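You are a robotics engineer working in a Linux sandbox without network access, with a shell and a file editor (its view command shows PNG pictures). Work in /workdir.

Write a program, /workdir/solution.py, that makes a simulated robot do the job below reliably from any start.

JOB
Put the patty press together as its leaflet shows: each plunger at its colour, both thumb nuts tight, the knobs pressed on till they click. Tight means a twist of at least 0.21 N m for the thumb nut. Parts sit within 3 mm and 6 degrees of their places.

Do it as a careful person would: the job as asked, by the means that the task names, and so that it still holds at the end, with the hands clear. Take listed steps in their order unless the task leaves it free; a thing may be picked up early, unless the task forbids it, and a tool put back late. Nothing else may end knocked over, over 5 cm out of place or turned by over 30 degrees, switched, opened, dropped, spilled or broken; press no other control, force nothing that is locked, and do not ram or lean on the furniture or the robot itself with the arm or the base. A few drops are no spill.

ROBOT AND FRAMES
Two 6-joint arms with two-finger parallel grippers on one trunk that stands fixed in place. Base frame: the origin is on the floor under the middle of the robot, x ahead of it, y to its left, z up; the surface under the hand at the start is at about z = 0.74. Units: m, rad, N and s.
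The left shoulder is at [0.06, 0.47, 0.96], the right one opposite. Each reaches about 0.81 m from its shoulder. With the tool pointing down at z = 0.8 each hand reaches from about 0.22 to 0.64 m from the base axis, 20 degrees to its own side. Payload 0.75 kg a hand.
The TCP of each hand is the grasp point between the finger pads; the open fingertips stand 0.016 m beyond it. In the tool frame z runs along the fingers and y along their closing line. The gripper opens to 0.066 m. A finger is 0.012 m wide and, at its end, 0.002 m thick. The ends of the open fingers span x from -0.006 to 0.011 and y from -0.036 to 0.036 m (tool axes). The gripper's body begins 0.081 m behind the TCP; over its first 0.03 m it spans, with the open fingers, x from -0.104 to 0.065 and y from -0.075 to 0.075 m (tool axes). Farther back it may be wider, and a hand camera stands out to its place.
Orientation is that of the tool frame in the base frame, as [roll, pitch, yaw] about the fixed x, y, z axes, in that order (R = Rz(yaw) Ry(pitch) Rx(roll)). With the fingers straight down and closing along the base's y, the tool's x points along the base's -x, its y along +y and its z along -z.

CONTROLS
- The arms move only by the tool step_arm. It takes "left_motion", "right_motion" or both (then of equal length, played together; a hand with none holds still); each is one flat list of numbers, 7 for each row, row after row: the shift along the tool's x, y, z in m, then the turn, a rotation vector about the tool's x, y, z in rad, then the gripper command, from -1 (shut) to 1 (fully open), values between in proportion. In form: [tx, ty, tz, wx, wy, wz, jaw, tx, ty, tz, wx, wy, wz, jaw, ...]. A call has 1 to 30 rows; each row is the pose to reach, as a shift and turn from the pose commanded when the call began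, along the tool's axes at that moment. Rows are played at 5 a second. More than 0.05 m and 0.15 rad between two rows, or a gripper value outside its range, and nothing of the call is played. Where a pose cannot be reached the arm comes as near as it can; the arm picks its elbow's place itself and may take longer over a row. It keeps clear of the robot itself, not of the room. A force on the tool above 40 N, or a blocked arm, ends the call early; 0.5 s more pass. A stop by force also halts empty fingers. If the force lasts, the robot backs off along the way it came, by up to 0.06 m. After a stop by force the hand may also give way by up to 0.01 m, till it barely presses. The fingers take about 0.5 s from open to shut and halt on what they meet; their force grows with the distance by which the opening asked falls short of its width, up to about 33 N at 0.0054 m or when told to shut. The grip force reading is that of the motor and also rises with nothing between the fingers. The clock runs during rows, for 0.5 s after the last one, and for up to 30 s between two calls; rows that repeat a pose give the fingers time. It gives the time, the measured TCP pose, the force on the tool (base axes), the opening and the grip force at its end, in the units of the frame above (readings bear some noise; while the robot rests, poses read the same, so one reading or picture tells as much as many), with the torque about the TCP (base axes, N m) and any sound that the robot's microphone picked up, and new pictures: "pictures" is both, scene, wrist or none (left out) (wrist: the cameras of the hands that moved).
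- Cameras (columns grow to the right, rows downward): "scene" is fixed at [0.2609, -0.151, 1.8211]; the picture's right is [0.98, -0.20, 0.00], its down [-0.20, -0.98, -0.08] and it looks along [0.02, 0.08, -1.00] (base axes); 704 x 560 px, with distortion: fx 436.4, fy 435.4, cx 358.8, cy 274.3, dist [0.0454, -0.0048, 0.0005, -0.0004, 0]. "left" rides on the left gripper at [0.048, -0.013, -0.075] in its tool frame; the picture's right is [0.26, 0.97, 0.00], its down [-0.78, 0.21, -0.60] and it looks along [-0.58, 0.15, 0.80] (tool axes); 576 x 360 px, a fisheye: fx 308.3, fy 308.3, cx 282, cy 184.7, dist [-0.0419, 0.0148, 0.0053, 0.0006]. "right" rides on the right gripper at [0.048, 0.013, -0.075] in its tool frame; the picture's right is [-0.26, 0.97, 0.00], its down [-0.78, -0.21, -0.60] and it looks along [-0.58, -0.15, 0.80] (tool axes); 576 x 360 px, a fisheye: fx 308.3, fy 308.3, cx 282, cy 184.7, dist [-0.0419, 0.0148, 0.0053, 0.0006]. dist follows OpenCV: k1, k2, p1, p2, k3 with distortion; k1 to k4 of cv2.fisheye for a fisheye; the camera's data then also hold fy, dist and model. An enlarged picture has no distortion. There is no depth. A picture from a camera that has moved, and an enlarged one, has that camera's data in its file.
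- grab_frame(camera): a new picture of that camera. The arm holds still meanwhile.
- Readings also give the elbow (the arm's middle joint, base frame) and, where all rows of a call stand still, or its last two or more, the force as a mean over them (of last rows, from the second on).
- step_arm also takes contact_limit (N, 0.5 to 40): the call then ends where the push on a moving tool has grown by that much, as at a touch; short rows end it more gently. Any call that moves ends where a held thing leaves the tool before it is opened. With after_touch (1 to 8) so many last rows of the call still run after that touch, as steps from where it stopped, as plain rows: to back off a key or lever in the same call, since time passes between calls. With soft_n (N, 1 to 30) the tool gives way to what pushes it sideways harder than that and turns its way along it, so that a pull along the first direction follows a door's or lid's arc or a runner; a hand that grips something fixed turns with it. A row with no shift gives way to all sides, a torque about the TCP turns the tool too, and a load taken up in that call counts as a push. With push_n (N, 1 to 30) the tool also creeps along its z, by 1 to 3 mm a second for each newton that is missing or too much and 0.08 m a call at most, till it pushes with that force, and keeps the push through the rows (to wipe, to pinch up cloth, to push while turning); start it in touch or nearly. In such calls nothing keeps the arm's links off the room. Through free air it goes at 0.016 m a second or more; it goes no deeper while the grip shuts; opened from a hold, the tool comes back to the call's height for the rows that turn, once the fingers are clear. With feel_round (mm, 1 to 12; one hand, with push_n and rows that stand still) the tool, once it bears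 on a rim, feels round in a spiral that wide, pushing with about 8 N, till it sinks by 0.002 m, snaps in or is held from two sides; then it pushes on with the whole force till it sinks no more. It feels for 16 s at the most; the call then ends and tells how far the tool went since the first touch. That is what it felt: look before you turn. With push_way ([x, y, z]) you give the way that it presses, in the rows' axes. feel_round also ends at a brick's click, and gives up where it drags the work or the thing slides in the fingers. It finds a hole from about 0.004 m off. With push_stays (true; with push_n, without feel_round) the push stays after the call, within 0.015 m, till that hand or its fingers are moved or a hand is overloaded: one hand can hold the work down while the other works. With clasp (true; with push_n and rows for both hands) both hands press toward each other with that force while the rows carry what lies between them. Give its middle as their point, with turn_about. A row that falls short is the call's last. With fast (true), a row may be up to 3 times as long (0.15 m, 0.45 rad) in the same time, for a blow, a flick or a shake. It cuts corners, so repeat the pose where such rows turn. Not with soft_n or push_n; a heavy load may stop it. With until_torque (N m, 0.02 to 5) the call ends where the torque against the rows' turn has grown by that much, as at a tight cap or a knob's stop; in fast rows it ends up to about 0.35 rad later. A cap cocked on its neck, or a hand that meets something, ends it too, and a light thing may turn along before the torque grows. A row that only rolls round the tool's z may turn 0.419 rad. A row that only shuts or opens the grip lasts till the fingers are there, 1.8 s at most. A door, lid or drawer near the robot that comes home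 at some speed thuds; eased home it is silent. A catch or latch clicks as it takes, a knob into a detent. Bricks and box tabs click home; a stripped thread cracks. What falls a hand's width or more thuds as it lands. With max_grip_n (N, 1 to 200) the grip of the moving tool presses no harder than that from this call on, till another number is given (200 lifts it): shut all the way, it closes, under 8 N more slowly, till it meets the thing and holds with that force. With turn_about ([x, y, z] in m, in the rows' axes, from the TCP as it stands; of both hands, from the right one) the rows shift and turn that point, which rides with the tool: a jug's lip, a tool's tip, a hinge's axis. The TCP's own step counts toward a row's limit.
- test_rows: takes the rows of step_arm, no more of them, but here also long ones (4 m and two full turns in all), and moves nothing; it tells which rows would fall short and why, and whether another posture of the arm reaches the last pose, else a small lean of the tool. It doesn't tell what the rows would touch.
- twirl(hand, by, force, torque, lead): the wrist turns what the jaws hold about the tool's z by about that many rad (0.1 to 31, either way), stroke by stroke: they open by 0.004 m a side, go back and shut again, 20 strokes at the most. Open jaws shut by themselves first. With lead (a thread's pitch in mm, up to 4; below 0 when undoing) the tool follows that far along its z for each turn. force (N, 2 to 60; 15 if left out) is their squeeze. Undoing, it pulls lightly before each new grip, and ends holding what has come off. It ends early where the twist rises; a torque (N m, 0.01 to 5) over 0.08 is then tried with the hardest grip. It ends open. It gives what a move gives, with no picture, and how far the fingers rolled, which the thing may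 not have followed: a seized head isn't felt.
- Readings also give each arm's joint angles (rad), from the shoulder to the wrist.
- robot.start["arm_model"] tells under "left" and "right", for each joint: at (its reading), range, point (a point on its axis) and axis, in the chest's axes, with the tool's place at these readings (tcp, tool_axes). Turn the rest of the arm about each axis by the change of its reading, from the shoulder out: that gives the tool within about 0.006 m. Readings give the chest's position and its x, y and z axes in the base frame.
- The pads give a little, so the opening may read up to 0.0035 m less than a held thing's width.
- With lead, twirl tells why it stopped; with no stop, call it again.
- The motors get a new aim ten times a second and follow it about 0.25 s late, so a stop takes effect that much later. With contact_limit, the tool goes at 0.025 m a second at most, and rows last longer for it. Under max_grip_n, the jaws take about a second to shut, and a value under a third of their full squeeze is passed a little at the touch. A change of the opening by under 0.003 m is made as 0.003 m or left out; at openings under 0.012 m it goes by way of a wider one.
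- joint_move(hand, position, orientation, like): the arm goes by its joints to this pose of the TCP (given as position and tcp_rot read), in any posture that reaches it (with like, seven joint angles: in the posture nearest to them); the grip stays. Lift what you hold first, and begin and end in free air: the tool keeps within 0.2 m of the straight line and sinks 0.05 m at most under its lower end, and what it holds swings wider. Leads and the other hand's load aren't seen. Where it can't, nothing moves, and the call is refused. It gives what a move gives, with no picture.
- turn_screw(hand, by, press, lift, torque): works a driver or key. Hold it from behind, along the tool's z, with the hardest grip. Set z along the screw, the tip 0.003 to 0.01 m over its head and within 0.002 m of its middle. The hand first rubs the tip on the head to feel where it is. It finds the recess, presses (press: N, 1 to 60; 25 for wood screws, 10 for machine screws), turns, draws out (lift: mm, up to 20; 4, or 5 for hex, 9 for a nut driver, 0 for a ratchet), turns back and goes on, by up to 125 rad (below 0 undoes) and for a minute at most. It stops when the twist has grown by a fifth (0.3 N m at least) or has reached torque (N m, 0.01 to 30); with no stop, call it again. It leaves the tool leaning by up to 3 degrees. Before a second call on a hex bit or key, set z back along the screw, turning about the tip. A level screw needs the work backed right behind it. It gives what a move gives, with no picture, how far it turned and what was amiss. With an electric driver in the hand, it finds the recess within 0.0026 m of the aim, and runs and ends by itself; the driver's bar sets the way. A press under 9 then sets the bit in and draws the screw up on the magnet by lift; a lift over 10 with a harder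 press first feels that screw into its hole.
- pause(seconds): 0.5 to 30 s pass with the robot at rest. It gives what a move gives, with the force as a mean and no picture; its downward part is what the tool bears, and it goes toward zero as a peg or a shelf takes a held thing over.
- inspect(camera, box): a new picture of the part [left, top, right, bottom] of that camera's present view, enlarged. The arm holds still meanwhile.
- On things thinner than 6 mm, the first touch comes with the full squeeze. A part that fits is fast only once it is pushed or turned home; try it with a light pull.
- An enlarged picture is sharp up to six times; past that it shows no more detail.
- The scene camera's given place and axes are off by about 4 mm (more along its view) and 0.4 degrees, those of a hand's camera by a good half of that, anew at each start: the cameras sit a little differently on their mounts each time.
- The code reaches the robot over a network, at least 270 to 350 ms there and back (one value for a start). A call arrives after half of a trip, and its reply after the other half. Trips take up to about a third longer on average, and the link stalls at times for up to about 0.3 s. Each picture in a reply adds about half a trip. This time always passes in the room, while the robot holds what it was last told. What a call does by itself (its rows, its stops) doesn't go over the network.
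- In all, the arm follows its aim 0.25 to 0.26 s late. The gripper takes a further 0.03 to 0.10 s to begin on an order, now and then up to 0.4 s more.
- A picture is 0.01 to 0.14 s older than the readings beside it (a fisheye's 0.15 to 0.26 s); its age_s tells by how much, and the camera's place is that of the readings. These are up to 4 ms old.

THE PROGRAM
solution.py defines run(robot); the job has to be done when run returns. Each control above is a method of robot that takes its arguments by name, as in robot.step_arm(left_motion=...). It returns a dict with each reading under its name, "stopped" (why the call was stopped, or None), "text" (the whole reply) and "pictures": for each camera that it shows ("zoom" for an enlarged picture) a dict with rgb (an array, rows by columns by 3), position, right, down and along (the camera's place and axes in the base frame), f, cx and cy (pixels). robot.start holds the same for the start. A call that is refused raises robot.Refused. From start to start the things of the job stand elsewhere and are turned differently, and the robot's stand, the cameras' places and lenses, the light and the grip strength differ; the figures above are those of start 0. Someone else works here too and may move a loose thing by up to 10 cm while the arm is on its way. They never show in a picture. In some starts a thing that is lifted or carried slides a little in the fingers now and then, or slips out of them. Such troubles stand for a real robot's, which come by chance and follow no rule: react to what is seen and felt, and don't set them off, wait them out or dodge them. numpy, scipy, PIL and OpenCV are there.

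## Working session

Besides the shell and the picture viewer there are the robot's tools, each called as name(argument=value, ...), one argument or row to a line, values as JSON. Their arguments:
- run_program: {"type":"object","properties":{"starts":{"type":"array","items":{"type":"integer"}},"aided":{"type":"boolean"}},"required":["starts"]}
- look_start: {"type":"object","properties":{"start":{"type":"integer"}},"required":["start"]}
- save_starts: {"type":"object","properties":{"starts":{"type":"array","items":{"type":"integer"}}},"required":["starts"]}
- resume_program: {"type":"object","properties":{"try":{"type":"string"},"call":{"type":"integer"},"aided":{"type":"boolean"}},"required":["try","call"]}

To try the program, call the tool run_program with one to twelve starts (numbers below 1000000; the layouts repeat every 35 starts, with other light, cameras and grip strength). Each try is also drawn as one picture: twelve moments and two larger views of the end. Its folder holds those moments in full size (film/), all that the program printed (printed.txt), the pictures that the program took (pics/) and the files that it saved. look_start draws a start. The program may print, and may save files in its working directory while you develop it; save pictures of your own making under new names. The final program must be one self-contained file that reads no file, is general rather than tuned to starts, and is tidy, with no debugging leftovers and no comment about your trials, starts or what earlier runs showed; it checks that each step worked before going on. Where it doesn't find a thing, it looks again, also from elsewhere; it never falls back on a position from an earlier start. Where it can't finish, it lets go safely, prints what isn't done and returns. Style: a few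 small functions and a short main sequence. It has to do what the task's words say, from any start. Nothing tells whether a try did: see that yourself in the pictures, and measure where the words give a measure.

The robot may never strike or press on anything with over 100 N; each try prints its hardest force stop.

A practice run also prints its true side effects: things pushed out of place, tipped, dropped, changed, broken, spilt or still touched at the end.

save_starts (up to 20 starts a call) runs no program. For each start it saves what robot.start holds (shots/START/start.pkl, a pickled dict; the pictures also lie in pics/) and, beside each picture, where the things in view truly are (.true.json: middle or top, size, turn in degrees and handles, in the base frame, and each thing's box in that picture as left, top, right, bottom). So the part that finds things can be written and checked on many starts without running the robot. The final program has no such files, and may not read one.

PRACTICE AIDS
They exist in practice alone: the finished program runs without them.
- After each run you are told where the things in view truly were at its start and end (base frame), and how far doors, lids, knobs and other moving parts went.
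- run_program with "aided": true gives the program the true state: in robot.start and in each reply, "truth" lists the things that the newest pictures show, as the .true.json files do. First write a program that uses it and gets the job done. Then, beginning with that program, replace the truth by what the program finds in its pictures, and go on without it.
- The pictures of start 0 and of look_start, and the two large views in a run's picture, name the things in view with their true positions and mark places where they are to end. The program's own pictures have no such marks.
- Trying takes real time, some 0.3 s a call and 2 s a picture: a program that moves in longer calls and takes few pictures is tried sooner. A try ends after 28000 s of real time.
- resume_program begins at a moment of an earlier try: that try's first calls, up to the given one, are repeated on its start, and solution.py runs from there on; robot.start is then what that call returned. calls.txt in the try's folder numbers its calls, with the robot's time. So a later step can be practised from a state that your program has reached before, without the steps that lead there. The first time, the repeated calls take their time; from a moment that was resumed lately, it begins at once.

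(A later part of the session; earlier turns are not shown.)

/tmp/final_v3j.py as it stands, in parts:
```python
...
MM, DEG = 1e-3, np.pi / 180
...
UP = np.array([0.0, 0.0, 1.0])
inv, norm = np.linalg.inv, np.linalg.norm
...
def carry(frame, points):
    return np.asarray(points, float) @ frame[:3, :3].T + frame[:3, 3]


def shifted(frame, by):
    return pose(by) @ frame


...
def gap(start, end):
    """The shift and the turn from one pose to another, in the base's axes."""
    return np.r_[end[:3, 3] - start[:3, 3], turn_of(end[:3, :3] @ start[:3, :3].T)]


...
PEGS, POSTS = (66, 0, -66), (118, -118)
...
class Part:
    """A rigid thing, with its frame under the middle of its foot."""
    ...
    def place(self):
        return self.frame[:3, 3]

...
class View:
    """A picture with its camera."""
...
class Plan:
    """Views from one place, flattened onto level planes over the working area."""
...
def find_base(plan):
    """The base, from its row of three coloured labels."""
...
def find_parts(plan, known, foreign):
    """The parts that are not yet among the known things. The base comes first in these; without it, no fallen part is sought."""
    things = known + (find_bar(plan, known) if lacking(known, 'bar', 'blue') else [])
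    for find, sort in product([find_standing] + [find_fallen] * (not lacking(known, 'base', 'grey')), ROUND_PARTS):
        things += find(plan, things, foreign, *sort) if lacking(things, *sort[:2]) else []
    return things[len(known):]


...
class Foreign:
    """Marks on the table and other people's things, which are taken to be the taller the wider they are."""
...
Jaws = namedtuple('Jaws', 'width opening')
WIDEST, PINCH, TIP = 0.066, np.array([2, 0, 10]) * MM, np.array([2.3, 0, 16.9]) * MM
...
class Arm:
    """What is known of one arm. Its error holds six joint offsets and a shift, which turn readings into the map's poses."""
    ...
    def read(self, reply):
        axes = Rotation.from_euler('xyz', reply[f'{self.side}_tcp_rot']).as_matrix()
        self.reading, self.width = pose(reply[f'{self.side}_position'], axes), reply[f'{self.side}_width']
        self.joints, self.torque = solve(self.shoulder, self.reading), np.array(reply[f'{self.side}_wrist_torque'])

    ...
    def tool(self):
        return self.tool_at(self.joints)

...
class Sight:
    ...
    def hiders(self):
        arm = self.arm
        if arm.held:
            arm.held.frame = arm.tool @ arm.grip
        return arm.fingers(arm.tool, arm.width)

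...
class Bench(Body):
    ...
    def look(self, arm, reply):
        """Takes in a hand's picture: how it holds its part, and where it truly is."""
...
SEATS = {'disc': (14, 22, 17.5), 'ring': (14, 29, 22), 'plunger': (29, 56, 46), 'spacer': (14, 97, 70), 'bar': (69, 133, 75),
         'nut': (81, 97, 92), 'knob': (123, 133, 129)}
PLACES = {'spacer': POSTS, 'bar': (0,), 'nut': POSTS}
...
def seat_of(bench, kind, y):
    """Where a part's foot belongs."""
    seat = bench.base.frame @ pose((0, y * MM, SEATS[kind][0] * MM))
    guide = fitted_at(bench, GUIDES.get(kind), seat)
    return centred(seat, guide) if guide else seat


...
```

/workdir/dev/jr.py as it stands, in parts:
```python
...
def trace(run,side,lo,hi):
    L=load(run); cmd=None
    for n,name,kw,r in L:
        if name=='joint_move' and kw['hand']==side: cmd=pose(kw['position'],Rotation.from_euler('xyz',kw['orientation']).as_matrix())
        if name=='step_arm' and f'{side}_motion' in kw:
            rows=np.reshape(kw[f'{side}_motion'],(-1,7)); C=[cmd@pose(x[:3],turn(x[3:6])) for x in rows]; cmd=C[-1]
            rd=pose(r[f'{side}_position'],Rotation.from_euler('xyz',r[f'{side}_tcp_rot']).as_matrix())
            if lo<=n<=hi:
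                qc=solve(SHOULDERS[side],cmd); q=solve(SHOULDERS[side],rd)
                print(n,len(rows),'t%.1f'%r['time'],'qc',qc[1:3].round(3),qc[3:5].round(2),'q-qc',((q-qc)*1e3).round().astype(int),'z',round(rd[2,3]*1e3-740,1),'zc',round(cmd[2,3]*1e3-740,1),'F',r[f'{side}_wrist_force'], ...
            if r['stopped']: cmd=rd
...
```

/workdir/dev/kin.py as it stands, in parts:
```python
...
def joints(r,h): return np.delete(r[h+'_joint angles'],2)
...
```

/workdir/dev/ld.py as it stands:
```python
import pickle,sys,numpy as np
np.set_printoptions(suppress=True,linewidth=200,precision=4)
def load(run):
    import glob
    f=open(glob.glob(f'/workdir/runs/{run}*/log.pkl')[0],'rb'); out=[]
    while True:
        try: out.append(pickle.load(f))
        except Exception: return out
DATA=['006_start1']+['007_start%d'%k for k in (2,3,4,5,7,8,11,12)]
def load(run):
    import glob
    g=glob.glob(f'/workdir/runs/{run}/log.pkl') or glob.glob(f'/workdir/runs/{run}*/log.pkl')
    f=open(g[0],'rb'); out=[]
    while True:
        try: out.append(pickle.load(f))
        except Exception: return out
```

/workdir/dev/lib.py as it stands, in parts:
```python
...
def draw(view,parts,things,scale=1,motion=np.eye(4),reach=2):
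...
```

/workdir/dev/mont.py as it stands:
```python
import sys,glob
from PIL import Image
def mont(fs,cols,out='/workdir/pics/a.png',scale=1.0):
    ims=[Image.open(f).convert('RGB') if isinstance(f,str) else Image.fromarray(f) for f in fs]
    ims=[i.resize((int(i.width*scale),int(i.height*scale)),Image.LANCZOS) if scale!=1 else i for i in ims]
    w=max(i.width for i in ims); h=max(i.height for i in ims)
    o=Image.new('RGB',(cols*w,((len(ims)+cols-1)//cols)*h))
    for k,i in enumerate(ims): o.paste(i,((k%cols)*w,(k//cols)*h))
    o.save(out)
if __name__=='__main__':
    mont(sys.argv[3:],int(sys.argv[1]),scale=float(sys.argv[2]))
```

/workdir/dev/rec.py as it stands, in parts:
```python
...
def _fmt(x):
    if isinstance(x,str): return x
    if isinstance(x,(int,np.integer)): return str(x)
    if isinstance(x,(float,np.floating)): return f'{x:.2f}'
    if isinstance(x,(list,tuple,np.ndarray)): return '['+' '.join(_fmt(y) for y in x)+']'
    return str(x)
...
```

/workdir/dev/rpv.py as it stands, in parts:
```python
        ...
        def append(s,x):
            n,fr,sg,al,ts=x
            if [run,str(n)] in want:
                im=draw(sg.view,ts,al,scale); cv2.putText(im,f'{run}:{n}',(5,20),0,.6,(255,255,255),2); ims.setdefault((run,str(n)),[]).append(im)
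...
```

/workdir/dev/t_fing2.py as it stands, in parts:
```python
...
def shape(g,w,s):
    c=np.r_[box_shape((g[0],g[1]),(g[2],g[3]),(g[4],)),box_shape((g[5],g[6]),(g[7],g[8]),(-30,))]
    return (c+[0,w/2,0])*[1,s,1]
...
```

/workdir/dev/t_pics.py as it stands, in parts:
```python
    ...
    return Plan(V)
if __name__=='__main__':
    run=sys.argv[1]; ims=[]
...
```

run_program(
  starts=[31,32,33,34],
)

```text
start 31: the program ran to its end; ended at 2514 s after 953 calls; force stops 0; side effects: none; picture: runs/050_start31/film.png
truly, at the start (base frame, m): ejector disc middle [0.229, 0.208, 0.747], turned 131.0 degrees; mould ring middle [0.335, 0.336, 0.761], turned 4.0 degrees; red plunger middle [0.368, -0.171, 0.792], turned -68.0 degrees; ejector disc middle [0.249, 0.324, 0.747], turned 119.0 degrees; mould ring middle [0.461, 0.218, 0.761], turned 66.0 degrees; yellow plunger middle [0.277, -0.183, 0.792], turned -98.0 degrees; ejector disc middle [0.599, 0.044, 0.747], turned 14.0 degrees; mould ring middle [0.542, 0.355, 0.761], turned -160.0 degrees; green plunger middle [0.574, -0.061, 0.792], turned 11.0 degrees; bridge bar middle [0.306, 0.081, 0.746], turned -93.0 degrees; spacer tube middle [0.638, 0.137, 0.767], turned -103.0 degrees; spacer tube middle [0.527, 0.059, 0.767], turned 89.0 degrees; red plunger knob middle [0.298, -0.273, 0.753], turned -46.0 degrees; yellow plunger knob middle [0.508, -0.111, 0.753], turned -166.0 degrees; green plunger knob middle [0.521, -0.197, 0.753], turned 170.0 degrees; thumb nut middle [0.246, 0.132, 0.747], turned -66.0 degrees
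truly, at the end (base frame, m): ejector disc middle [0.42, 0.09, 0.761], turned -151.0 degrees; mould ring middle [0.419, -0.042, 0.775], turned 36.0 degrees; red plunger middle [0.206, 0.185, 0.792], turned 29.0 degrees; ejector disc middle [0.419, 0.024, 0.761], turned 162.0 degrees; mould ring middle [0.419, 0.091, 0.775], turned 53.0 degrees; yellow plunger middle [0.361, 0.025, 0.779], turned -118.0 degrees; mould ring middle [0.418, 0.024, 0.775], turned 164.0 degrees; green plunger middle [0.419, -0.042, 0.821], turned 22.0 degrees; bridge bar middle [0.42, 0.024, 0.815], turned -91.0 degrees; spacer tube middle [0.418, -0.094, 0.781], turned -149.0 degrees; spacer tube middle [0.42, 0.142, 0.781], turned 85.0 degrees; red plunger knob middle [0.253, 0.062, 0.753], turned -15.0 degrees; yellow plunger knob middle [0.422, 0.024, 0.834], turned 170.0 degrees; green plunger knob middle [0.419, -0.042, 0.876], turned -172.0 degrees; thumb nut middle [0.421, 0.142, 0.828], turned 75.0 degrees; thumb nut middle [0.418, -0.094, 0.828], turned -160.0 degrees
Looking again: the disc is not where it was.
Looking again: stopped in row 5 (left hand): the held thing left the tool; the commanded pose is now the measured one.
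Looking again: the yellow knob is not where it was put.
Looking again: the yellow knob is not where it was.
Looking again: the yellow knob is not where it was.
Looking again: the yellow knob is not where it was.
Looking again: the yellow knob is not where it was.
Looking again: the yellow knob is not where it was.
Looking again: the yellow knob is not where it was.
Not done: not every knob could be fitted.

start 32: the program ran to its end; ended at 2576 s after 944 calls; force stops 0; side effects: none; picture: runs/050_start32/film.png
truly, at the start (base frame, m): ejector disc middle [0.495, 0.291, 0.747], turned 123.0 degrees; mould ring middle [0.652, 0.399, 0.761], turned -61.0 degrees; red plunger middle [0.455, -0.179, 0.792], turned -85.0 degrees; ejector disc middle [0.671, 0.231, 0.747], turned -157.0 degrees; mould ring middle [0.523, 0.42, 0.761], turned -42.0 degrees; yellow plunger middle [0.366, -0.158, 0.792], turned 57.0 degrees; ejector disc middle [0.356, 0.227, 0.747], turned 87.0 degrees; mould ring middle [0.634, 0.037, 0.761], turned 101.0 degrees; green plunger middle [0.669, -0.075, 0.792], turned 149.0 degrees; bridge bar middle [0.427, 0.052, 0.746], turned -92.0 degrees; spacer tube middle [0.587, 0.247, 0.767], turned -48.0 degrees; spacer tube middle [0.656, 0.131, 0.767], turned 83.0 degrees; red plunger knob middle [0.349, -0.238, 0.753], turned -64.0 degrees; yellow plunger knob middle [0.529, -0.16, 0.753], turned -137.0 degrees; green plunger knob middle [0.677, -0.186, 0.753], turned -125.0 degrees; thumb nut middle [0.399, 0.312, 0.747], turned 134.0 degrees
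truly, at the end (base frame, m): mould ring middle [0.52, 0.075, 0.775], turned -94.0 degrees; red plunger middle [0.52, 0.141, 0.821], turned -37.0 degrees; mould ring middle [0.52, 0.141, 0.775], turned -71.0 degrees; yellow plunger middle [0.52, 0.075, 0.821], turned 87.0 degrees; mould ring middle [0.52, 0.01, 0.775], turned 95.0 degrees; green plunger middle [0.52, 0.009, 0.821], turned 142.0 degrees; bridge bar middle [0.52, 0.074, 0.815], turned -90.0 degrees; spacer tube middle [0.52, 0.192, 0.781], turned -58.0 degrees; spacer tube middle [0.52, -0.044, 0.781], turned 56.0 degrees; red plunger knob middle [0.349, -0.238, 0.753], turned -64.0 degrees; yellow plunger knob middle [0.529, -0.16, 0.753], turned -137.0 degrees; green plunger knob middle [0.677, -0.186, 0.753], turned -125.0 degrees; thumb nut middle [0.517, 0.207, 0.832], turned 118.0 degrees; thumb nut middle [0.52, -0.044, 0.828], turned 0.0 degrees; ketchup sample middle [0.405, 0.585, 0.76], turned -90.0 degrees; burger sauce sample middle [0.405, 0.503, 0.76], turned -90.0 degrees
Looking again: stopped in row 12 (left hand): the held thing left the tool; the commanded pose is now the measured one.
Looking again: stopped in row 10 (left hand): the held thing left the tool; the commanded pose is now the measured one.
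Looking again: the nut is not where it was put.
Looking again: the nut is not where it was.
Looking again: the nut is not where it was.
Looking again: the nut is not where it was.
Looking again: the nut is not where it was.
Looking again: the nut is not where it was.
Looking again: the nut is not where it was.
Not done: not every nut could be fitted; no knob is on.

start 33: the program ran to its end; ended at 2482 s after 909 calls; force stops 0; side effects: none; picture: runs/050_start33/film.png
truly, at the start (base frame, m): ejector disc middle [0.557, 0.438, 0.747], turned -75.0 degrees; mould ring middle [0.524, 0.355, 0.761], turned -174.0 degrees; red plunger middle [0.391, -0.119, 0.792], turned -120.0 degrees; ejector disc middle [0.41, 0.392, 0.747], turned 41.0 degrees; mould ring middle [0.296, 0.346, 0.761], turned 57.0 degrees; yellow plunger middle [0.354, -0.207, 0.792], turned 176.0 degrees; ejector disc middle [0.444, 0.284, 0.747], turned 72.0 degrees; mould ring middle [0.699, 0.339, 0.761], turned 10.0 degrees; green plunger middle [0.585, -0.104, 0.792], turned -21.0 degrees; bridge bar middle [0.371, 0.068, 0.746], turned -90.0 degrees; spacer tube middle [0.641, 0.254, 0.767], turned -24.0 degrees; spacer tube middle [0.512, -0.099, 0.767], turned -48.0 degrees; red plunger knob middle [0.288, -0.216, 0.753], turned -92.0 degrees; yellow plunger knob middle [0.506, -0.173, 0.753], turned 136.0 degrees; green plunger knob middle [0.586, -0.233, 0.753], turned 127.0 degrees; thumb nut middle [0.326, 0.239, 0.747], turned -28.0 degrees
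truly, at the end (base frame, m): mould ring middle [0.47, 0.14, 0.775], turned 165.0 degrees; red plunger middle [0.47, 0.14, 0.821], turned -79.0 degrees; mould ring middle [0.47, 0.075, 0.775], turned 83.0 degrees; yellow plunger middle [0.47, 0.076, 0.821], turned -142.0 degrees; mould ring middle [0.47, 0.009, 0.775], turned -27.0 degrees; green plunger middle [0.47, 0.01, 0.821], turned -5.0 degrees; bridge bar middle [0.47, 0.075, 0.815], turned -90.0 degrees; spacer tube middle [0.471, 0.193, 0.781], turned -50.0 degrees; spacer tube middle [0.469, -0.043, 0.781], turned -40.0 degrees; red plunger knob middle [0.47, 0.14, 0.876], turned -59.0 degrees; yellow plunger knob middle [0.47, 0.076, 0.876], turned 179.0 degrees; green plunger knob middle [0.47, 0.01, 0.876], turned 151.0 degrees; thumb nut middle [0.47, 0.193, 0.828], turned -38.0 degrees; thumb nut middle [0.469, -0.043, 0.828], turned -117.0 degrees; ketchup sample middle [0.355, 0.585, 0.76], turned -90.0 degrees; burger sauce sample middle [0.355, 0.503, 0.76], turned -90.0 degrees
The patty press is put together.

start 34: the program ran to its end; ended at 2466 s after 927 calls; force stops 0; side effects: none; picture: runs/050_start34/film.png
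truly, at the start (base frame, m): ejector disc middle [0.617, 0.361, 0.747], turned -96.0 degrees; mould ring middle [0.364, 0.298, 0.761], turned 77.0 degrees; red plunger middle [0.526, -0.133, 0.792], turned 3.0 degrees; ejector disc middle [0.627, 0.117, 0.747], turned -106.0 degrees; mould ring middle [0.6, 0.273, 0.761], turned -75.0 degrees; yellow plunger middle [0.426, -0.147, 0.792], turned 3.0 degrees; ejector disc middle [0.305, 0.206, 0.747], turned 60.0 degrees; mould ring middle [0.379, 0.384, 0.761], turned 94.0 degrees; green plunger middle [0.635, -0.116, 0.792], turned 28.0 degrees; bridge bar middle [0.387, 0.053, 0.746], turned -90.0 degrees; spacer tube middle [0.559, 0.126, 0.767], turned 129.0 degrees; spacer tube middle [0.324, 0.012, 0.767], turned 112.0 degrees; red plunger knob middle [0.319, -0.162, 0.753], turned 35.0 degrees; yellow plunger knob middle [0.415, -0.214, 0.753], turned 89.0 degrees; green plunger knob middle [0.489, -0.27, 0.753], turned 114.0 degrees; thumb nut middle [0.295, 0.092, 0.747], turned -168.0 degrees
truly, at the end (base frame, m): mould ring middle [0.47, 0.141, 0.775], turned 66.0 degrees; red plunger middle [0.471, 0.141, 0.821], turned 57.0 degrees; mould ring middle [0.47, 0.009, 0.775], turned -109.0 degrees; yellow plunger middle [0.469, 0.075, 0.821], turned 32.0 degrees; mould ring middle [0.47, 0.076, 0.775], turned 110.0 degrees; green plunger middle [0.47, 0.008, 0.821], turned 48.0 degrees; bridge bar middle [0.47, 0.075, 0.815], turned -91.0 degrees; spacer tube middle [0.47, 0.193, 0.781], turned 120.0 degrees; spacer tube middle [0.467, -0.043, 0.781], turned 96.0 degrees; red plunger knob middle [0.471, 0.141, 0.876], turned 64.0 degrees; yellow plunger knob middle [0.469, 0.075, 0.876], turned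 129.0 degrees; green plunger knob middle [0.47, 0.008, 0.876], turned 139.0 degrees; thumb nut middle [0.47, 0.193, 0.828], turned -160.0 degrees; thumb nut middle [0.468, -0.043, 0.828], turned -105.0 degrees; ketchup sample middle [0.355, 0.585, 0.76], turned -90.0 degrees; burger sauce sample middle [0.355, 0.503, 0.76], turned -90.0 degrees
Looking again: the ring is not where it was.
The patty press is put together.
```

```bash
cd /workdir; ls runs/050_start31/film; sed -n 1,6p runs/050_start31/calls.txt | cut -c1-200; grep -n -v "step_arm\|inspect" runs/050_start31/calls.txt | cut -c1-100 | head -50; grep -n "left the tool" runs/050_start3[12]/calls.txt | cut -c1-200
```

```text
00_0s.png
01_99s.png
02_213s.png
03_407s.png
04_721s.png
05_928s.png
06_1078s.png
07_1476s.png
08_2018s.png
09_2345s.png
10_2418s.png
11_2514s.png
1 2.5 s joint_move
2 5.3 s joint_move
3 5.7 s grab_frame
4 6.2 s inspect
5 6.7 s inspect
6 7.2 s inspect
1:1 2.5 s joint_move
2:2 5.3 s joint_move
3:3 5.7 s grab_frame
69:69 212.7 s grab_frame
96:96 272.7 s grab_frame
171:171 458.8 s grab_frame
239:239 643.1 s grab_frame
271:271 721.1 s grab_frame
335:335 880.4 s grab_frame
365:365 951.1 s joint_move
368:368 960.5 s joint_move
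369:369 960.8 s grab_frame
418:418 1078.4 s grab_frame
569:569 1522.0 s joint_move
591:591 1581.9 s joint_move
749:749 2045.6 s joint_move
769:769 2098.5 s joint_move
770:770 2098.9 s grab_frame
796:796 2161.6 s grab_frame
827:827 2227.3 s grab_frame
879:879 2354.3 s grab_frame
894:894 2384.7 s grab_frame
909:909 2418.2 s grab_frame
924:924 2449.3 s grab_frame
939:939 2483.8 s grab_frame
```

View /workdir/runs/050_start31/film.png

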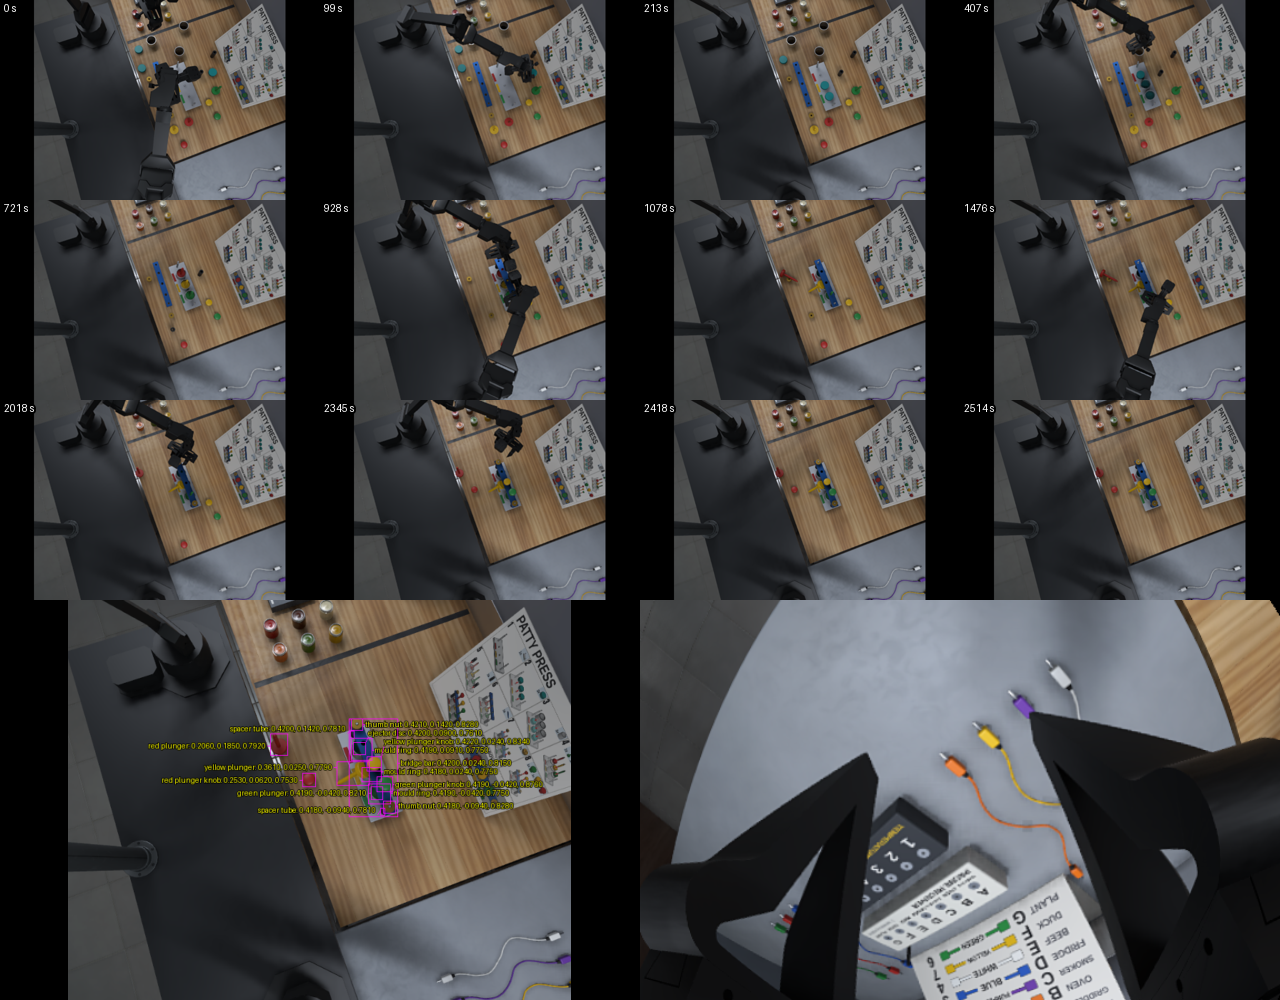

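```bash
cd /workdir; sed -n 343,369p runs/050_start31/calls.txt | tr '\n' ';'; echo; cat > dev/pm.py <<'EOF'
# pm.py RUN cols scale names... : montage of a run's own pictures
import sys,cv2,glob,numpy as np
run,cols,sc=sys.argv[1],int(sys.argv[2]),float(sys.argv[3]); ims=[]
for n in sys.argv[4:]:
    for f in sorted(glob.glob(f'/workdir/runs/{run}/pics/{n}_*.png')):
        im=cv2.resize(cv2.imread(f),(int(576*sc),int(360*sc)),interpolation=cv2.INTER_AREA); cv2.putText(im,f.split('/')[-1][:-4],(4,16),0,.5,(255,255,255),2); ims.append(im)
ims+=[0*ims[0]]*(-len(ims)%cols)
cv2.imwrite('/workdir/pics/a.png',np.vstack([np.hstack(ims[i:i+cols]) for i in range(0,len(ims),cols)]))
EOF
for r in 31 32; do echo == $r; ls runs/050_start$r/pics | grep png | sort -n | grep -v zoom | sed 's/.png//; s/_left/L/; s/_right/R/; s/_scene/S/' | tr '\n' ' ' | sed 's/ \([0-9]*S\)/\n\1/g' | tail -n +6 | cut -c1-330; done; cat runs/050_start31/pics/000_left.json | head -c 600
```

```text
343 884.2 s inspect;344 893.0 s step_arm;345 897.8 s step_arm;346 902.5 s step_arm;347 904.8 s step_arm;348 907.1 s step_arm;349 909.9 s step_arm;350 911.7 s step_arm;351 913.3 s step_arm;352 915.3 s step_arm;353 919.6 s step_arm;354 923.8 s step_arm;355 925.7 s step_arm;356 928.5 s step_arm;357 930.8 s step_arm;358 933.7 s step_arm;359 935.5 s step_arm;360 938.2 s step_arm;361 939.9 s step_arm;362 942.5 s step_arm;363 946.4 s step_arm;364 950.0 s step_arm;365 951.1 s joint_move;366 955.4 s step_arm;367 959.4 s step_arm;368 960.5 s joint_move;369 960.8 s grab_frame;
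== 31
206S 216R 217R 225R 226R 227R 235R 236R 237R 245R 246R 247R 255R 257R 258R 267R 268R 269R 276R
280S 290L 291L 303L 310L
314S 324L 325L 334L 336L 352L 357R 358R 364R 365R 378R
381S 390L 392R 393L 393R 401L 401R 402L 402R 405R
416S 426L 428R 429L 429R 446L 446R 447L 447R 461L 461R
467S 477R 478R 484R 485R 491R 492R 494R 621R 626R 627R 644R 649L 650L 662L 663L 676L 677L 678L 807L 812L 813L 827L
831S 841R 842R 848R 854R
857S 867R 868R 874R 875R 883R
888S 898R 899R 905R 906R 916R 917R 918R 931R 935L
941S 951L
956S 966L
971S 981L
986S 996L
1001S 1011L 
== 32
212S 222R 223R 230R 231R 232R 244R 245R 247R 255R 256R 264R
267S 277L 278L 289L 290L 291L 303L 304L 305L 311L 313L 314L 325L
329S 339L 340L 349L 350L 357L
360S 369R 370R 377R 378R 392R 396L 397L 407L 408L 423L
426S 436L 438R 439L 439R 452R
471S 481L 483R 484L 484R 494R
510S 520L 522R 523L 523R 533L 533R 534L 534R 551L 551R
556S 566R 567R 576R 577R 590R 591R 592R 718R 723R 724R 746R 751R 752R 776R 781R 782R 796R 800L 802L 809L 810L 819L 820L 831L 832L 840L 841L 853L 854L 862L 863L 874L 875L 885L 886L 897L 898L 908L 909L 921L
926S 935L
939S 949L
953S 962L
966S 975L
979S 989L
994S 1003L 
{"position": [0.2767, 0.2502, 1.1405], "right": [-0.2507, 0.9679, 0.0182], "down": [0.7863, 0.1926, 0.5871], "along": [0.5647, 0.1615, -0.8093], "f": 308.3, "cx": 282.0, "cy": 184.7, "fy": 308.3, "dist": [-0.0419, 0.0148, 0.0053, 0.0006], "model": "fisheye", "age_s": 0.238}
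```

```bash
cd /workdir; python dev/pm.py 050_start31 3 0.85 393 401 402 405; cp pics/a.png pics/b.png; python dev/pm.py 050_start32 3 0.9 802 809 810 820 841 886 909 921 935
```

```text
(no output)
```

View /workdir/pics/b.png

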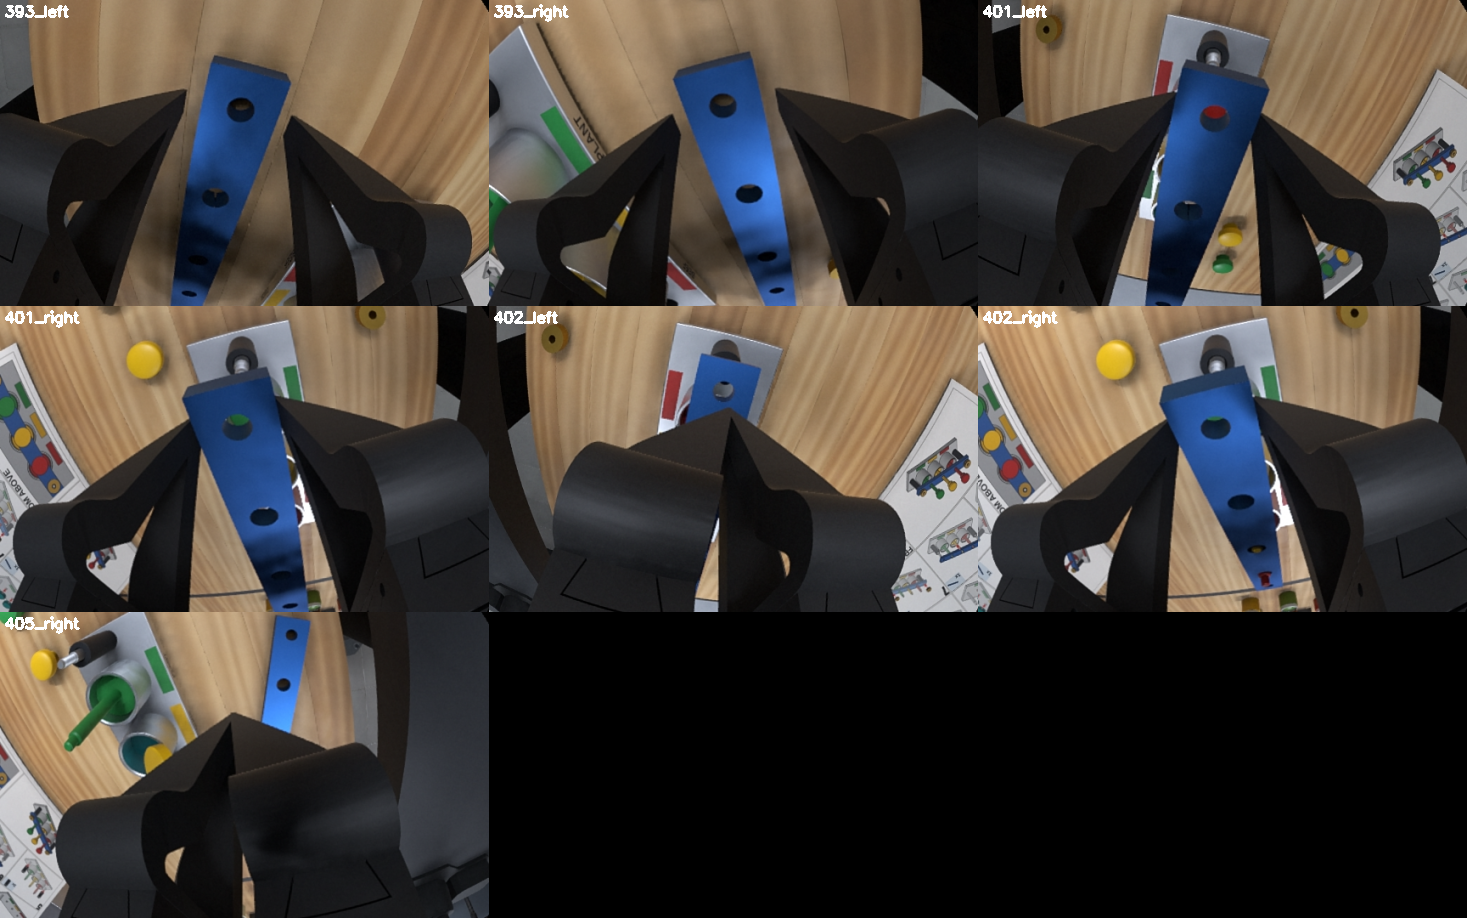

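View /workdir/pics/a.png

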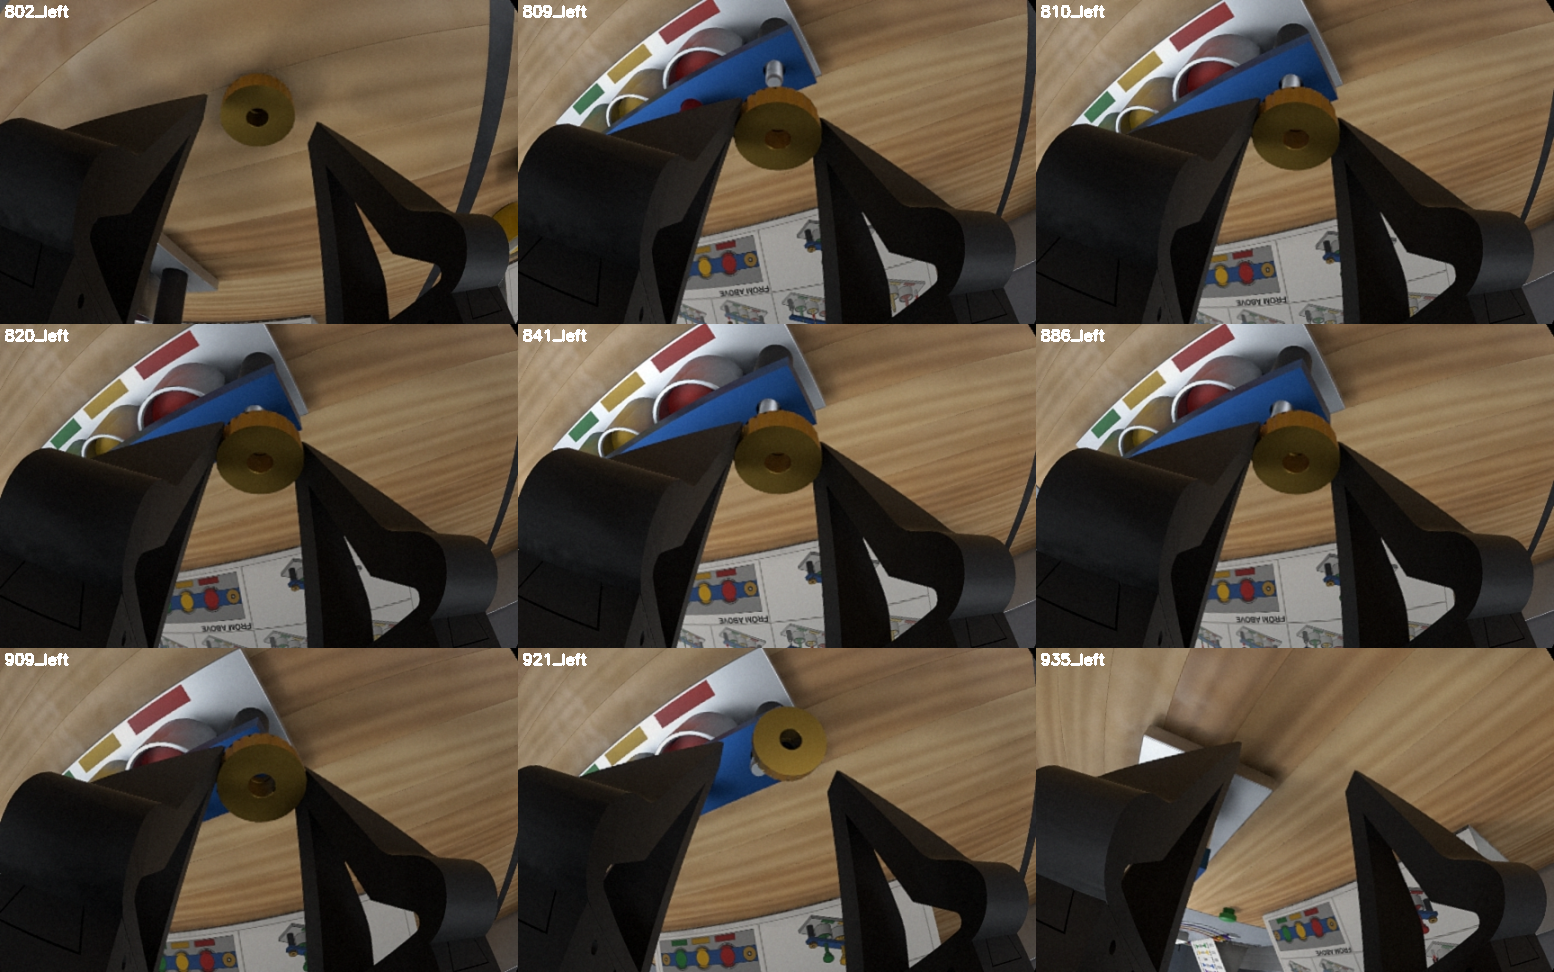

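```bash
cd /workdir/dev; export OMP_NUM_THREADS=1; cat t_pics.py | head -20; cat > t_nut.py <<'EOF'
exec(open('lib.py').read())
import json,sys
from rec import _fmt
def log(*a):
    if a[0] in('locate','grip','refit'): print('   ',*[_fmt(x) for x in a])
def pic(run,n,cam):
    f=f'/workdir/runs/{run}/pics/{n:03d}_{cam}'; d=json.load(open(f+'.json')); d['rgb']=cv2.imread(f+'.png')[...,::-1].copy(); return d
def mount(side):
    r=next(r for n,name,kw,r in load('047_start142') if name=='start')
    return inv(Arm(side,r).reading)@View(r['pictures'][side]).frame
def reply(p,side,M,width):
    t=View(p).frame@inv(M)
    return {f'{side}_tcp_rot':Rotation.from_matrix(t[:3,:3]).as_euler('xyz'),f'{side}_position':t[:3,3],f'{side}_width':width,f'{side}_wrist_torque':[0,0,0],'pictures':{side:p}}
def plan_of(run,n):
    whole=View(pic(run,n,'scene')); return Plan([View(pic(run,k,'zoom'),whole.wood) for k in range(n+1,n+9)])
if __name__=='__main__':
    run='050_start32'; M=mount('left'); pickle=__import__('pickle'); pickle.dump((M,mount('right')),open('/tmp/mounts.pkl','wb'))
    plan=plan_of(run,int(sorted(glob.glob(f'/workdir/runs/{run}/pics/0*_scene.png'))[1].split('/')[-1][:3])); base=find_base(plan); parts=find_parts(plan,[base],Foreign(np.zeros(Plan.xy.shape[:2],bool)))
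    print(base.frame.round(4),[(str(p),p.place.round(3)) for p in parts if p.kind=='nut'])
    pickle.dump([(p.kind,p.tone,p.frame,p.labels) for p in [base]+parts],open('/tmp/map32.pkl','wb'))
    for n in (800,802,809,810,819,820,831,832,840,841,853,854,862,863,874,875,885,886,897,898,908,909,921):
        a=Arm('left',reply(pic(run,n,'left'),'left',M,.03)); print(n,(carry(a.reading,PINCH)*1e3).round(1),a.joints.round(3))
EOF
timeout 280 python t_nut.py
```

```text
exec(open('lib.py').read())
import json,sys
from PIL import Image
def pic(run,name):
    d=json.load(open(f'/workdir/runs/{run}/pics/{name}.json')); d['rgb']=np.array(Image.open(f'/workdir/runs/{run}/pics/{name}.png').convert('RGB')); return d
def plan_of(run,n):
    whole=View(pic(run,f'{n:03d}_scene')); V=[]
    while glob.glob(f'/workdir/runs/{run}/pics/{n+1:03d}_zoom.png'): n+=1; V.append(View(pic(run,f'{n:03d}_zoom'),whole.wood))
    return Plan(V)
if __name__=='__main__':
    run=sys.argv[1]; ims=[]
    for n in map(int,sys.argv[2:]):
        plan=plan_of(run,n); base=find_base(plan); fo=Foreign(np.zeros(Plan.xy.shape[:2],bool))
        DEBUG=True
        P=find_parts(plan,[base] if base else [],fo)
        print(n,base and base.place,[(str(p),p.place[:2].round(3).tolist(),round(tilt_of(p.frame)/DEG)) for p in P])
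        rgb=(plan.levels[0]/1.4*255).clip(0,255).astype(np.uint8)[::-1,::-1]
        ims+= [rgb,(np.dstack([plan.table,plan.wood,foreign_cells(plan,[base]+P)])*255).astype(np.uint8)[::-1,::-1]]
    mont(ims,2,scale=.8)
[[ 1.      0.0057  0.      0.5178]
 [-0.0057  1.      0.      0.0695]
 [ 0.      0.      1.      0.74  ]
 [ 0.      0.      0.      1.    ]] [('nut', array([ 0.346, -0.007,  0.74 ])), ('nut', array([0.399, 0.307, 0.74 ]))]
800 [391.7 308.9 791.1] [-0.447  0.296  2.156 -0.022  0.521  0.213]
802 [395.9 308.9 769.8] [-0.445  0.36   2.157 -0.013  0.444  0.215]
809 [520.1 187.2 875.6] [-0.554  0.592  1.298  0.005  1.059  0.183]
810 [519.6 188.5 859.3] [-0.548  0.609  1.325 -0.006  1.015  0.194]
819 [519.8 191.6 857.6] [-0.542  0.605  1.338 -0.011  1.004  0.205]
820 [519.  189.7 857.8] [-0.541  0.605  1.338 -0.023  1.004  0.212]
831 [521.4 190.4 859.8] [-0.537  0.597  1.348 -0.027  0.985  0.216]
832 [519.7 190.8 855.9] [-0.534  0.595  1.364 -0.038  0.967  0.222]
840 [520.4 191.3 857. ] [-0.533  0.596  1.36  -0.038  0.973  0.229]
841 [521.3 191.2 857.5] [-0.531  0.591  1.369 -0.042  0.957  0.23 ]
853 [519.4 194.9 859.6] [-0.526  0.575  1.389 -0.044  0.951  0.238]
854 [519.  192.8 857.5] [-0.526  0.583  1.383 -0.057  0.954  0.245]
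862 [520.5 197.1 856. ] [-0.517  0.583  1.389 -0.061  0.949  0.252]
863 [517.9 197.5 855.8] [-0.516  0.583  1.388 -0.065  0.963  0.252]
874 [521.6 195.1 857.7] [-0.514  0.581  1.388 -0.075  0.943  0.26 ]
875 [519.8 194.7 856. ] [-0.514  0.588  1.379 -0.082  0.96   0.26 ]
885 [523.  194.6 856.8] [-0.509  0.59   1.374 -0.089  0.954  0.272]
886 [522.6 195.1 856.4] [-0.507  0.59   1.375 -0.095  0.955  0.278]
897 [520.7 200.  851.3] [-0.5    0.579  1.416 -0.099  0.916  0.287]
898 [520.3 196.9 849.5] [-0.507  0.611  1.358 -0.091  0.984  0.276]
908 [517.9 202.  844.5] [-0.502  0.621  1.353 -0.085  1.008  0.277]
909 [518.1 199.5 840.7] [-0.51   0.703  1.21  -0.068  1.172  0.263]
921 [519.3 197.  855.1] [-0.516  0.709  1.148 -0.056  1.248  0.251]
```

```bash
cd /workdir/dev; export OMP_NUM_THREADS=1; cat > t_nut2.py <<'EOF'
exec(open('t_nut.py').read().split("if __name__")[0])
import pickle
run='050_start32'; M=pickle.load(open('/tmp/mounts.pkl','rb'))[0]
ts=[Part(*x) for x in pickle.load(open('/tmp/map32.pkl','rb'))]; base=ts[0]
b=Bench.__new__(Bench); b.base,b.parts=base,ts[1:]
nut=max((p for p in ts if p.kind=='nut'),key=lambda p:p.place[1])
for kind in list(SEATS)[:-1]:
    for y,p in zip(PLACES.get(kind,PEGS)[::-1 if kind=='nut' else 1],[p for p in ts if p.kind==kind and p is not nut]): p.frame=seat_of(b,kind,y); p.fitted=True
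arm=Arm('left',reply(pic(run,800,'left'),'left',M,.042)); ims=[]
for n in (800,802,809,810,819,820,831,832,840,841,853,854,862,863,874,875,885,886,897,898,908,909)[:int(sys.argv[1])]:
    if n==809:
        arm.held,arm.opening,arm.jaws=nut,0,Jaws(.03,.042); t=arm.tool; t=shifted(t,nut.place+.011*UP-carry(t,PINCH)); arm.grip=inv(t)@nut.frame; nut.origin=nut.frame; arm.first_grip=arm.grip
    r=reply(pic(run,n,'left'),'left',M,.042 if n<805 else .0285); arm.read(r)
    if n>810 and len(sys.argv)<3: log=lambda *a:0
    s=b.look(arm,r)
    if n>805: print(n,'nut-seat',(gap(seat_of(b,'nut',118),arm.tool@arm.grip)[:3]*1e3).round(1),'axis',((arm.tool@arm.grip)[:2,2]/DEG).round(1),'grip',(arm.grip[:3,3]*1e3).round(1),(arm.grip[:2,2]/DEG).round(1),'corr',(gap(arm.reading,arm.tool)*([1e3]*3+[1/DEG]*3)).round(1))
    if n in(802,810,820,886): ims.append(draw(s.view,b.things,b.things+s.hiders(),2.4)[:560,150:1000])
mont(ims,2)
EOF
timeout 280 python t_nut2.py 30
```

```text
    locate left 0.96 152 [2.45 -0.55 -4.88 0.46 2.97 1.03] [0.48 0.40 0.91 0.47 0.45 0.16]
    locate left 0.98 146 [0.08 0.20 0.39 -0.02 0.01 -0.08] [0.33 0.21 0.55 0.31 0.31 0.11]
    grip nut 0.83 [84] [-1.17 0.21 3.26 -0.08 0.07 0.01]
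    locate left 0.63 410 [-1.13 -2.27 -1.88 1.18 -0.28 0.09] [0.51 0.42 0.96 0.33 0.24 0.16]
809 nut-seat [ 1.5 -2.4 38.8] axis [-0.8 -0.7] grip [ 4.  -0.7 17.5] [-7.5  0.5] corr [ 1.4 -2.8 -8.   1.6  2.8  0.5]
    grip nut 0.89 [84] [-0.10 0.02 0.10 -0.00 0.07 -0.00]
    locate left 0.60 393 [0.33 -2.05 1.56 1.13 -0.31 0.23] [0.36 0.31 0.73 0.29 0.20 0.14]
810 nut-seat [ 1.1 -2.9 24.2] axis [-0.7 -1.4] grip [ 4.  -0.7 17.4] [-7.5  0.6] corr [ 1.4 -4.8 -6.5  2.7  2.5  0.7]
819 nut-seat [ 0.  -0.7 23. ] axis [-0.9 -1.9] grip [ 4.2 -0.7 17.3] [-7.2  0.7] corr [ 0.4 -6.1 -6.2  3.7  2.6  0.9]
820 nut-seat [-1.3 -2.8 23.1] axis [-0.4 -1.6] grip [ 4.2 -0.7 17.3] [-7.3  0.8] corr [-0.1 -6.4 -6.2  4.   2.7  0.9]
831 nut-seat [ 2.5 -3.6 26.2] axis [-0.8 -1.8] grip [ 4.4 -0.8 17.1] [-8.   0.8] corr [ 1.4 -8.  -5.2  4.3  2.5  1. ]
832 nut-seat [ 0.5 -2.8 23.2] axis [-0.9 -1.4] grip [ 4.4 -0.8 17.1] [-7.8  0.8] corr [ 1.  -7.6 -4.3  4.5  2.4  0.9]
840 nut-seat [-1.1 -2.7 25.9] axis [-0.9 -2.1] grip [ 4.4 -0.8 17.1] [-7.8  0.9] corr [-1.3 -8.2 -2.8  5.2  2.3  1. ]
841 nut-seat [ 0.6 -3.8 27.1] axis [-1.6 -1.7] grip [ 4.4 -0.8 17.1] [-7.8  0.9] corr [-0.7 -9.1 -2.   5.3  2.2  1. ]
853 nut-seat [-1.4 -1.5 29.5] axis [-1.5 -2.2] grip [ 4.4 -0.8 17. ] [-8.   0.9] corr [ -0.7 -10.7  -1.9   5.7   2.1   1.1]
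854 nut-seat [-1.6 -3.3 27.6] axis [-1.3 -1.9] grip [ 4.4 -0.8 17.1] [-7.9  0.9] corr [ -0.6 -10.4  -1.6   5.9   2.    1. ]
862 nut-seat [-0.  -0.7 26.5] axis [-1.3 -2.2] grip [ 4.4 -0.8 17.1] [-7.8  0.9] corr [ -0.4 -12.1  -1.1   6.3   2.    1. ]
863 nut-seat [-2.5 -0.2 26.6] axis [-0.7 -2.7] grip [ 4.3 -0.7 17.2] [-7.8  1. ] corr [ -0.3 -12.2  -0.8   6.8   1.9   1.1]
874 nut-seat [ 0.2 -2.8 28.6] axis [-1.5 -1.7] grip [ 4.4 -0.8 17. ] [-7.6  1. ] corr [ -1.2 -12.3  -0.9   6.8   2.    1.1]
875 nut-seat [-1.2 -3.1 27.4] axis [-0.6 -2. ] grip [ 4.3 -0.7 17.1] [-7.7  1. ] corr [ -0.8 -12.2  -0.3   7.    1.9   1.1]
885 nut-seat [ 1.6 -3.7 28.1] axis [-1.1 -1.4] grip [ 4.3 -0.8 17.1] [-7.4  1. ] corr [ -1.3 -12.7  -0.4   7.    2.    1. ]
886 nut-seat [ 1.3 -3.8 27.8] axis [-0.7 -1.4] grip [ 4.3 -0.8 17. ] [-7.6  0.9] corr [ -1.2 -13.3  -0.3   7.1   2.    1. ]
897 nut-seat [-1.4  0.7 22.5] axis [-2.3 -0. ] grip [ 4.4 -0.8 16.4] [-5.7  1.2] corr [ -1.8 -13.8  -1.2   7.3   2.2   1. ]
898 nut-seat [-1.8 -1.7 21.7] axis [-0.6 -1.2] grip [ 4.4 -0.8 16.4] [-5.4  1.4] corr [ -1.6 -13.3  -0.3   7.6   1.9   1.1]
908 nut-seat [-3.9  2.4 17.8] axis [-4.5  2.1] grip [ 3.6 -0.8 15.3] [1.5 1.5] corr [ -1.7 -14.   -0.4   8.    1.7   1.1]
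909 nut-seat [-6.1  2.4 18.2] axis [-1.  -0.4] grip [ 3.2 -0.9 15.5] [3.1 1.6] corr [ -4.1 -11.6   3.8   8.4   1.3   1.4]
```

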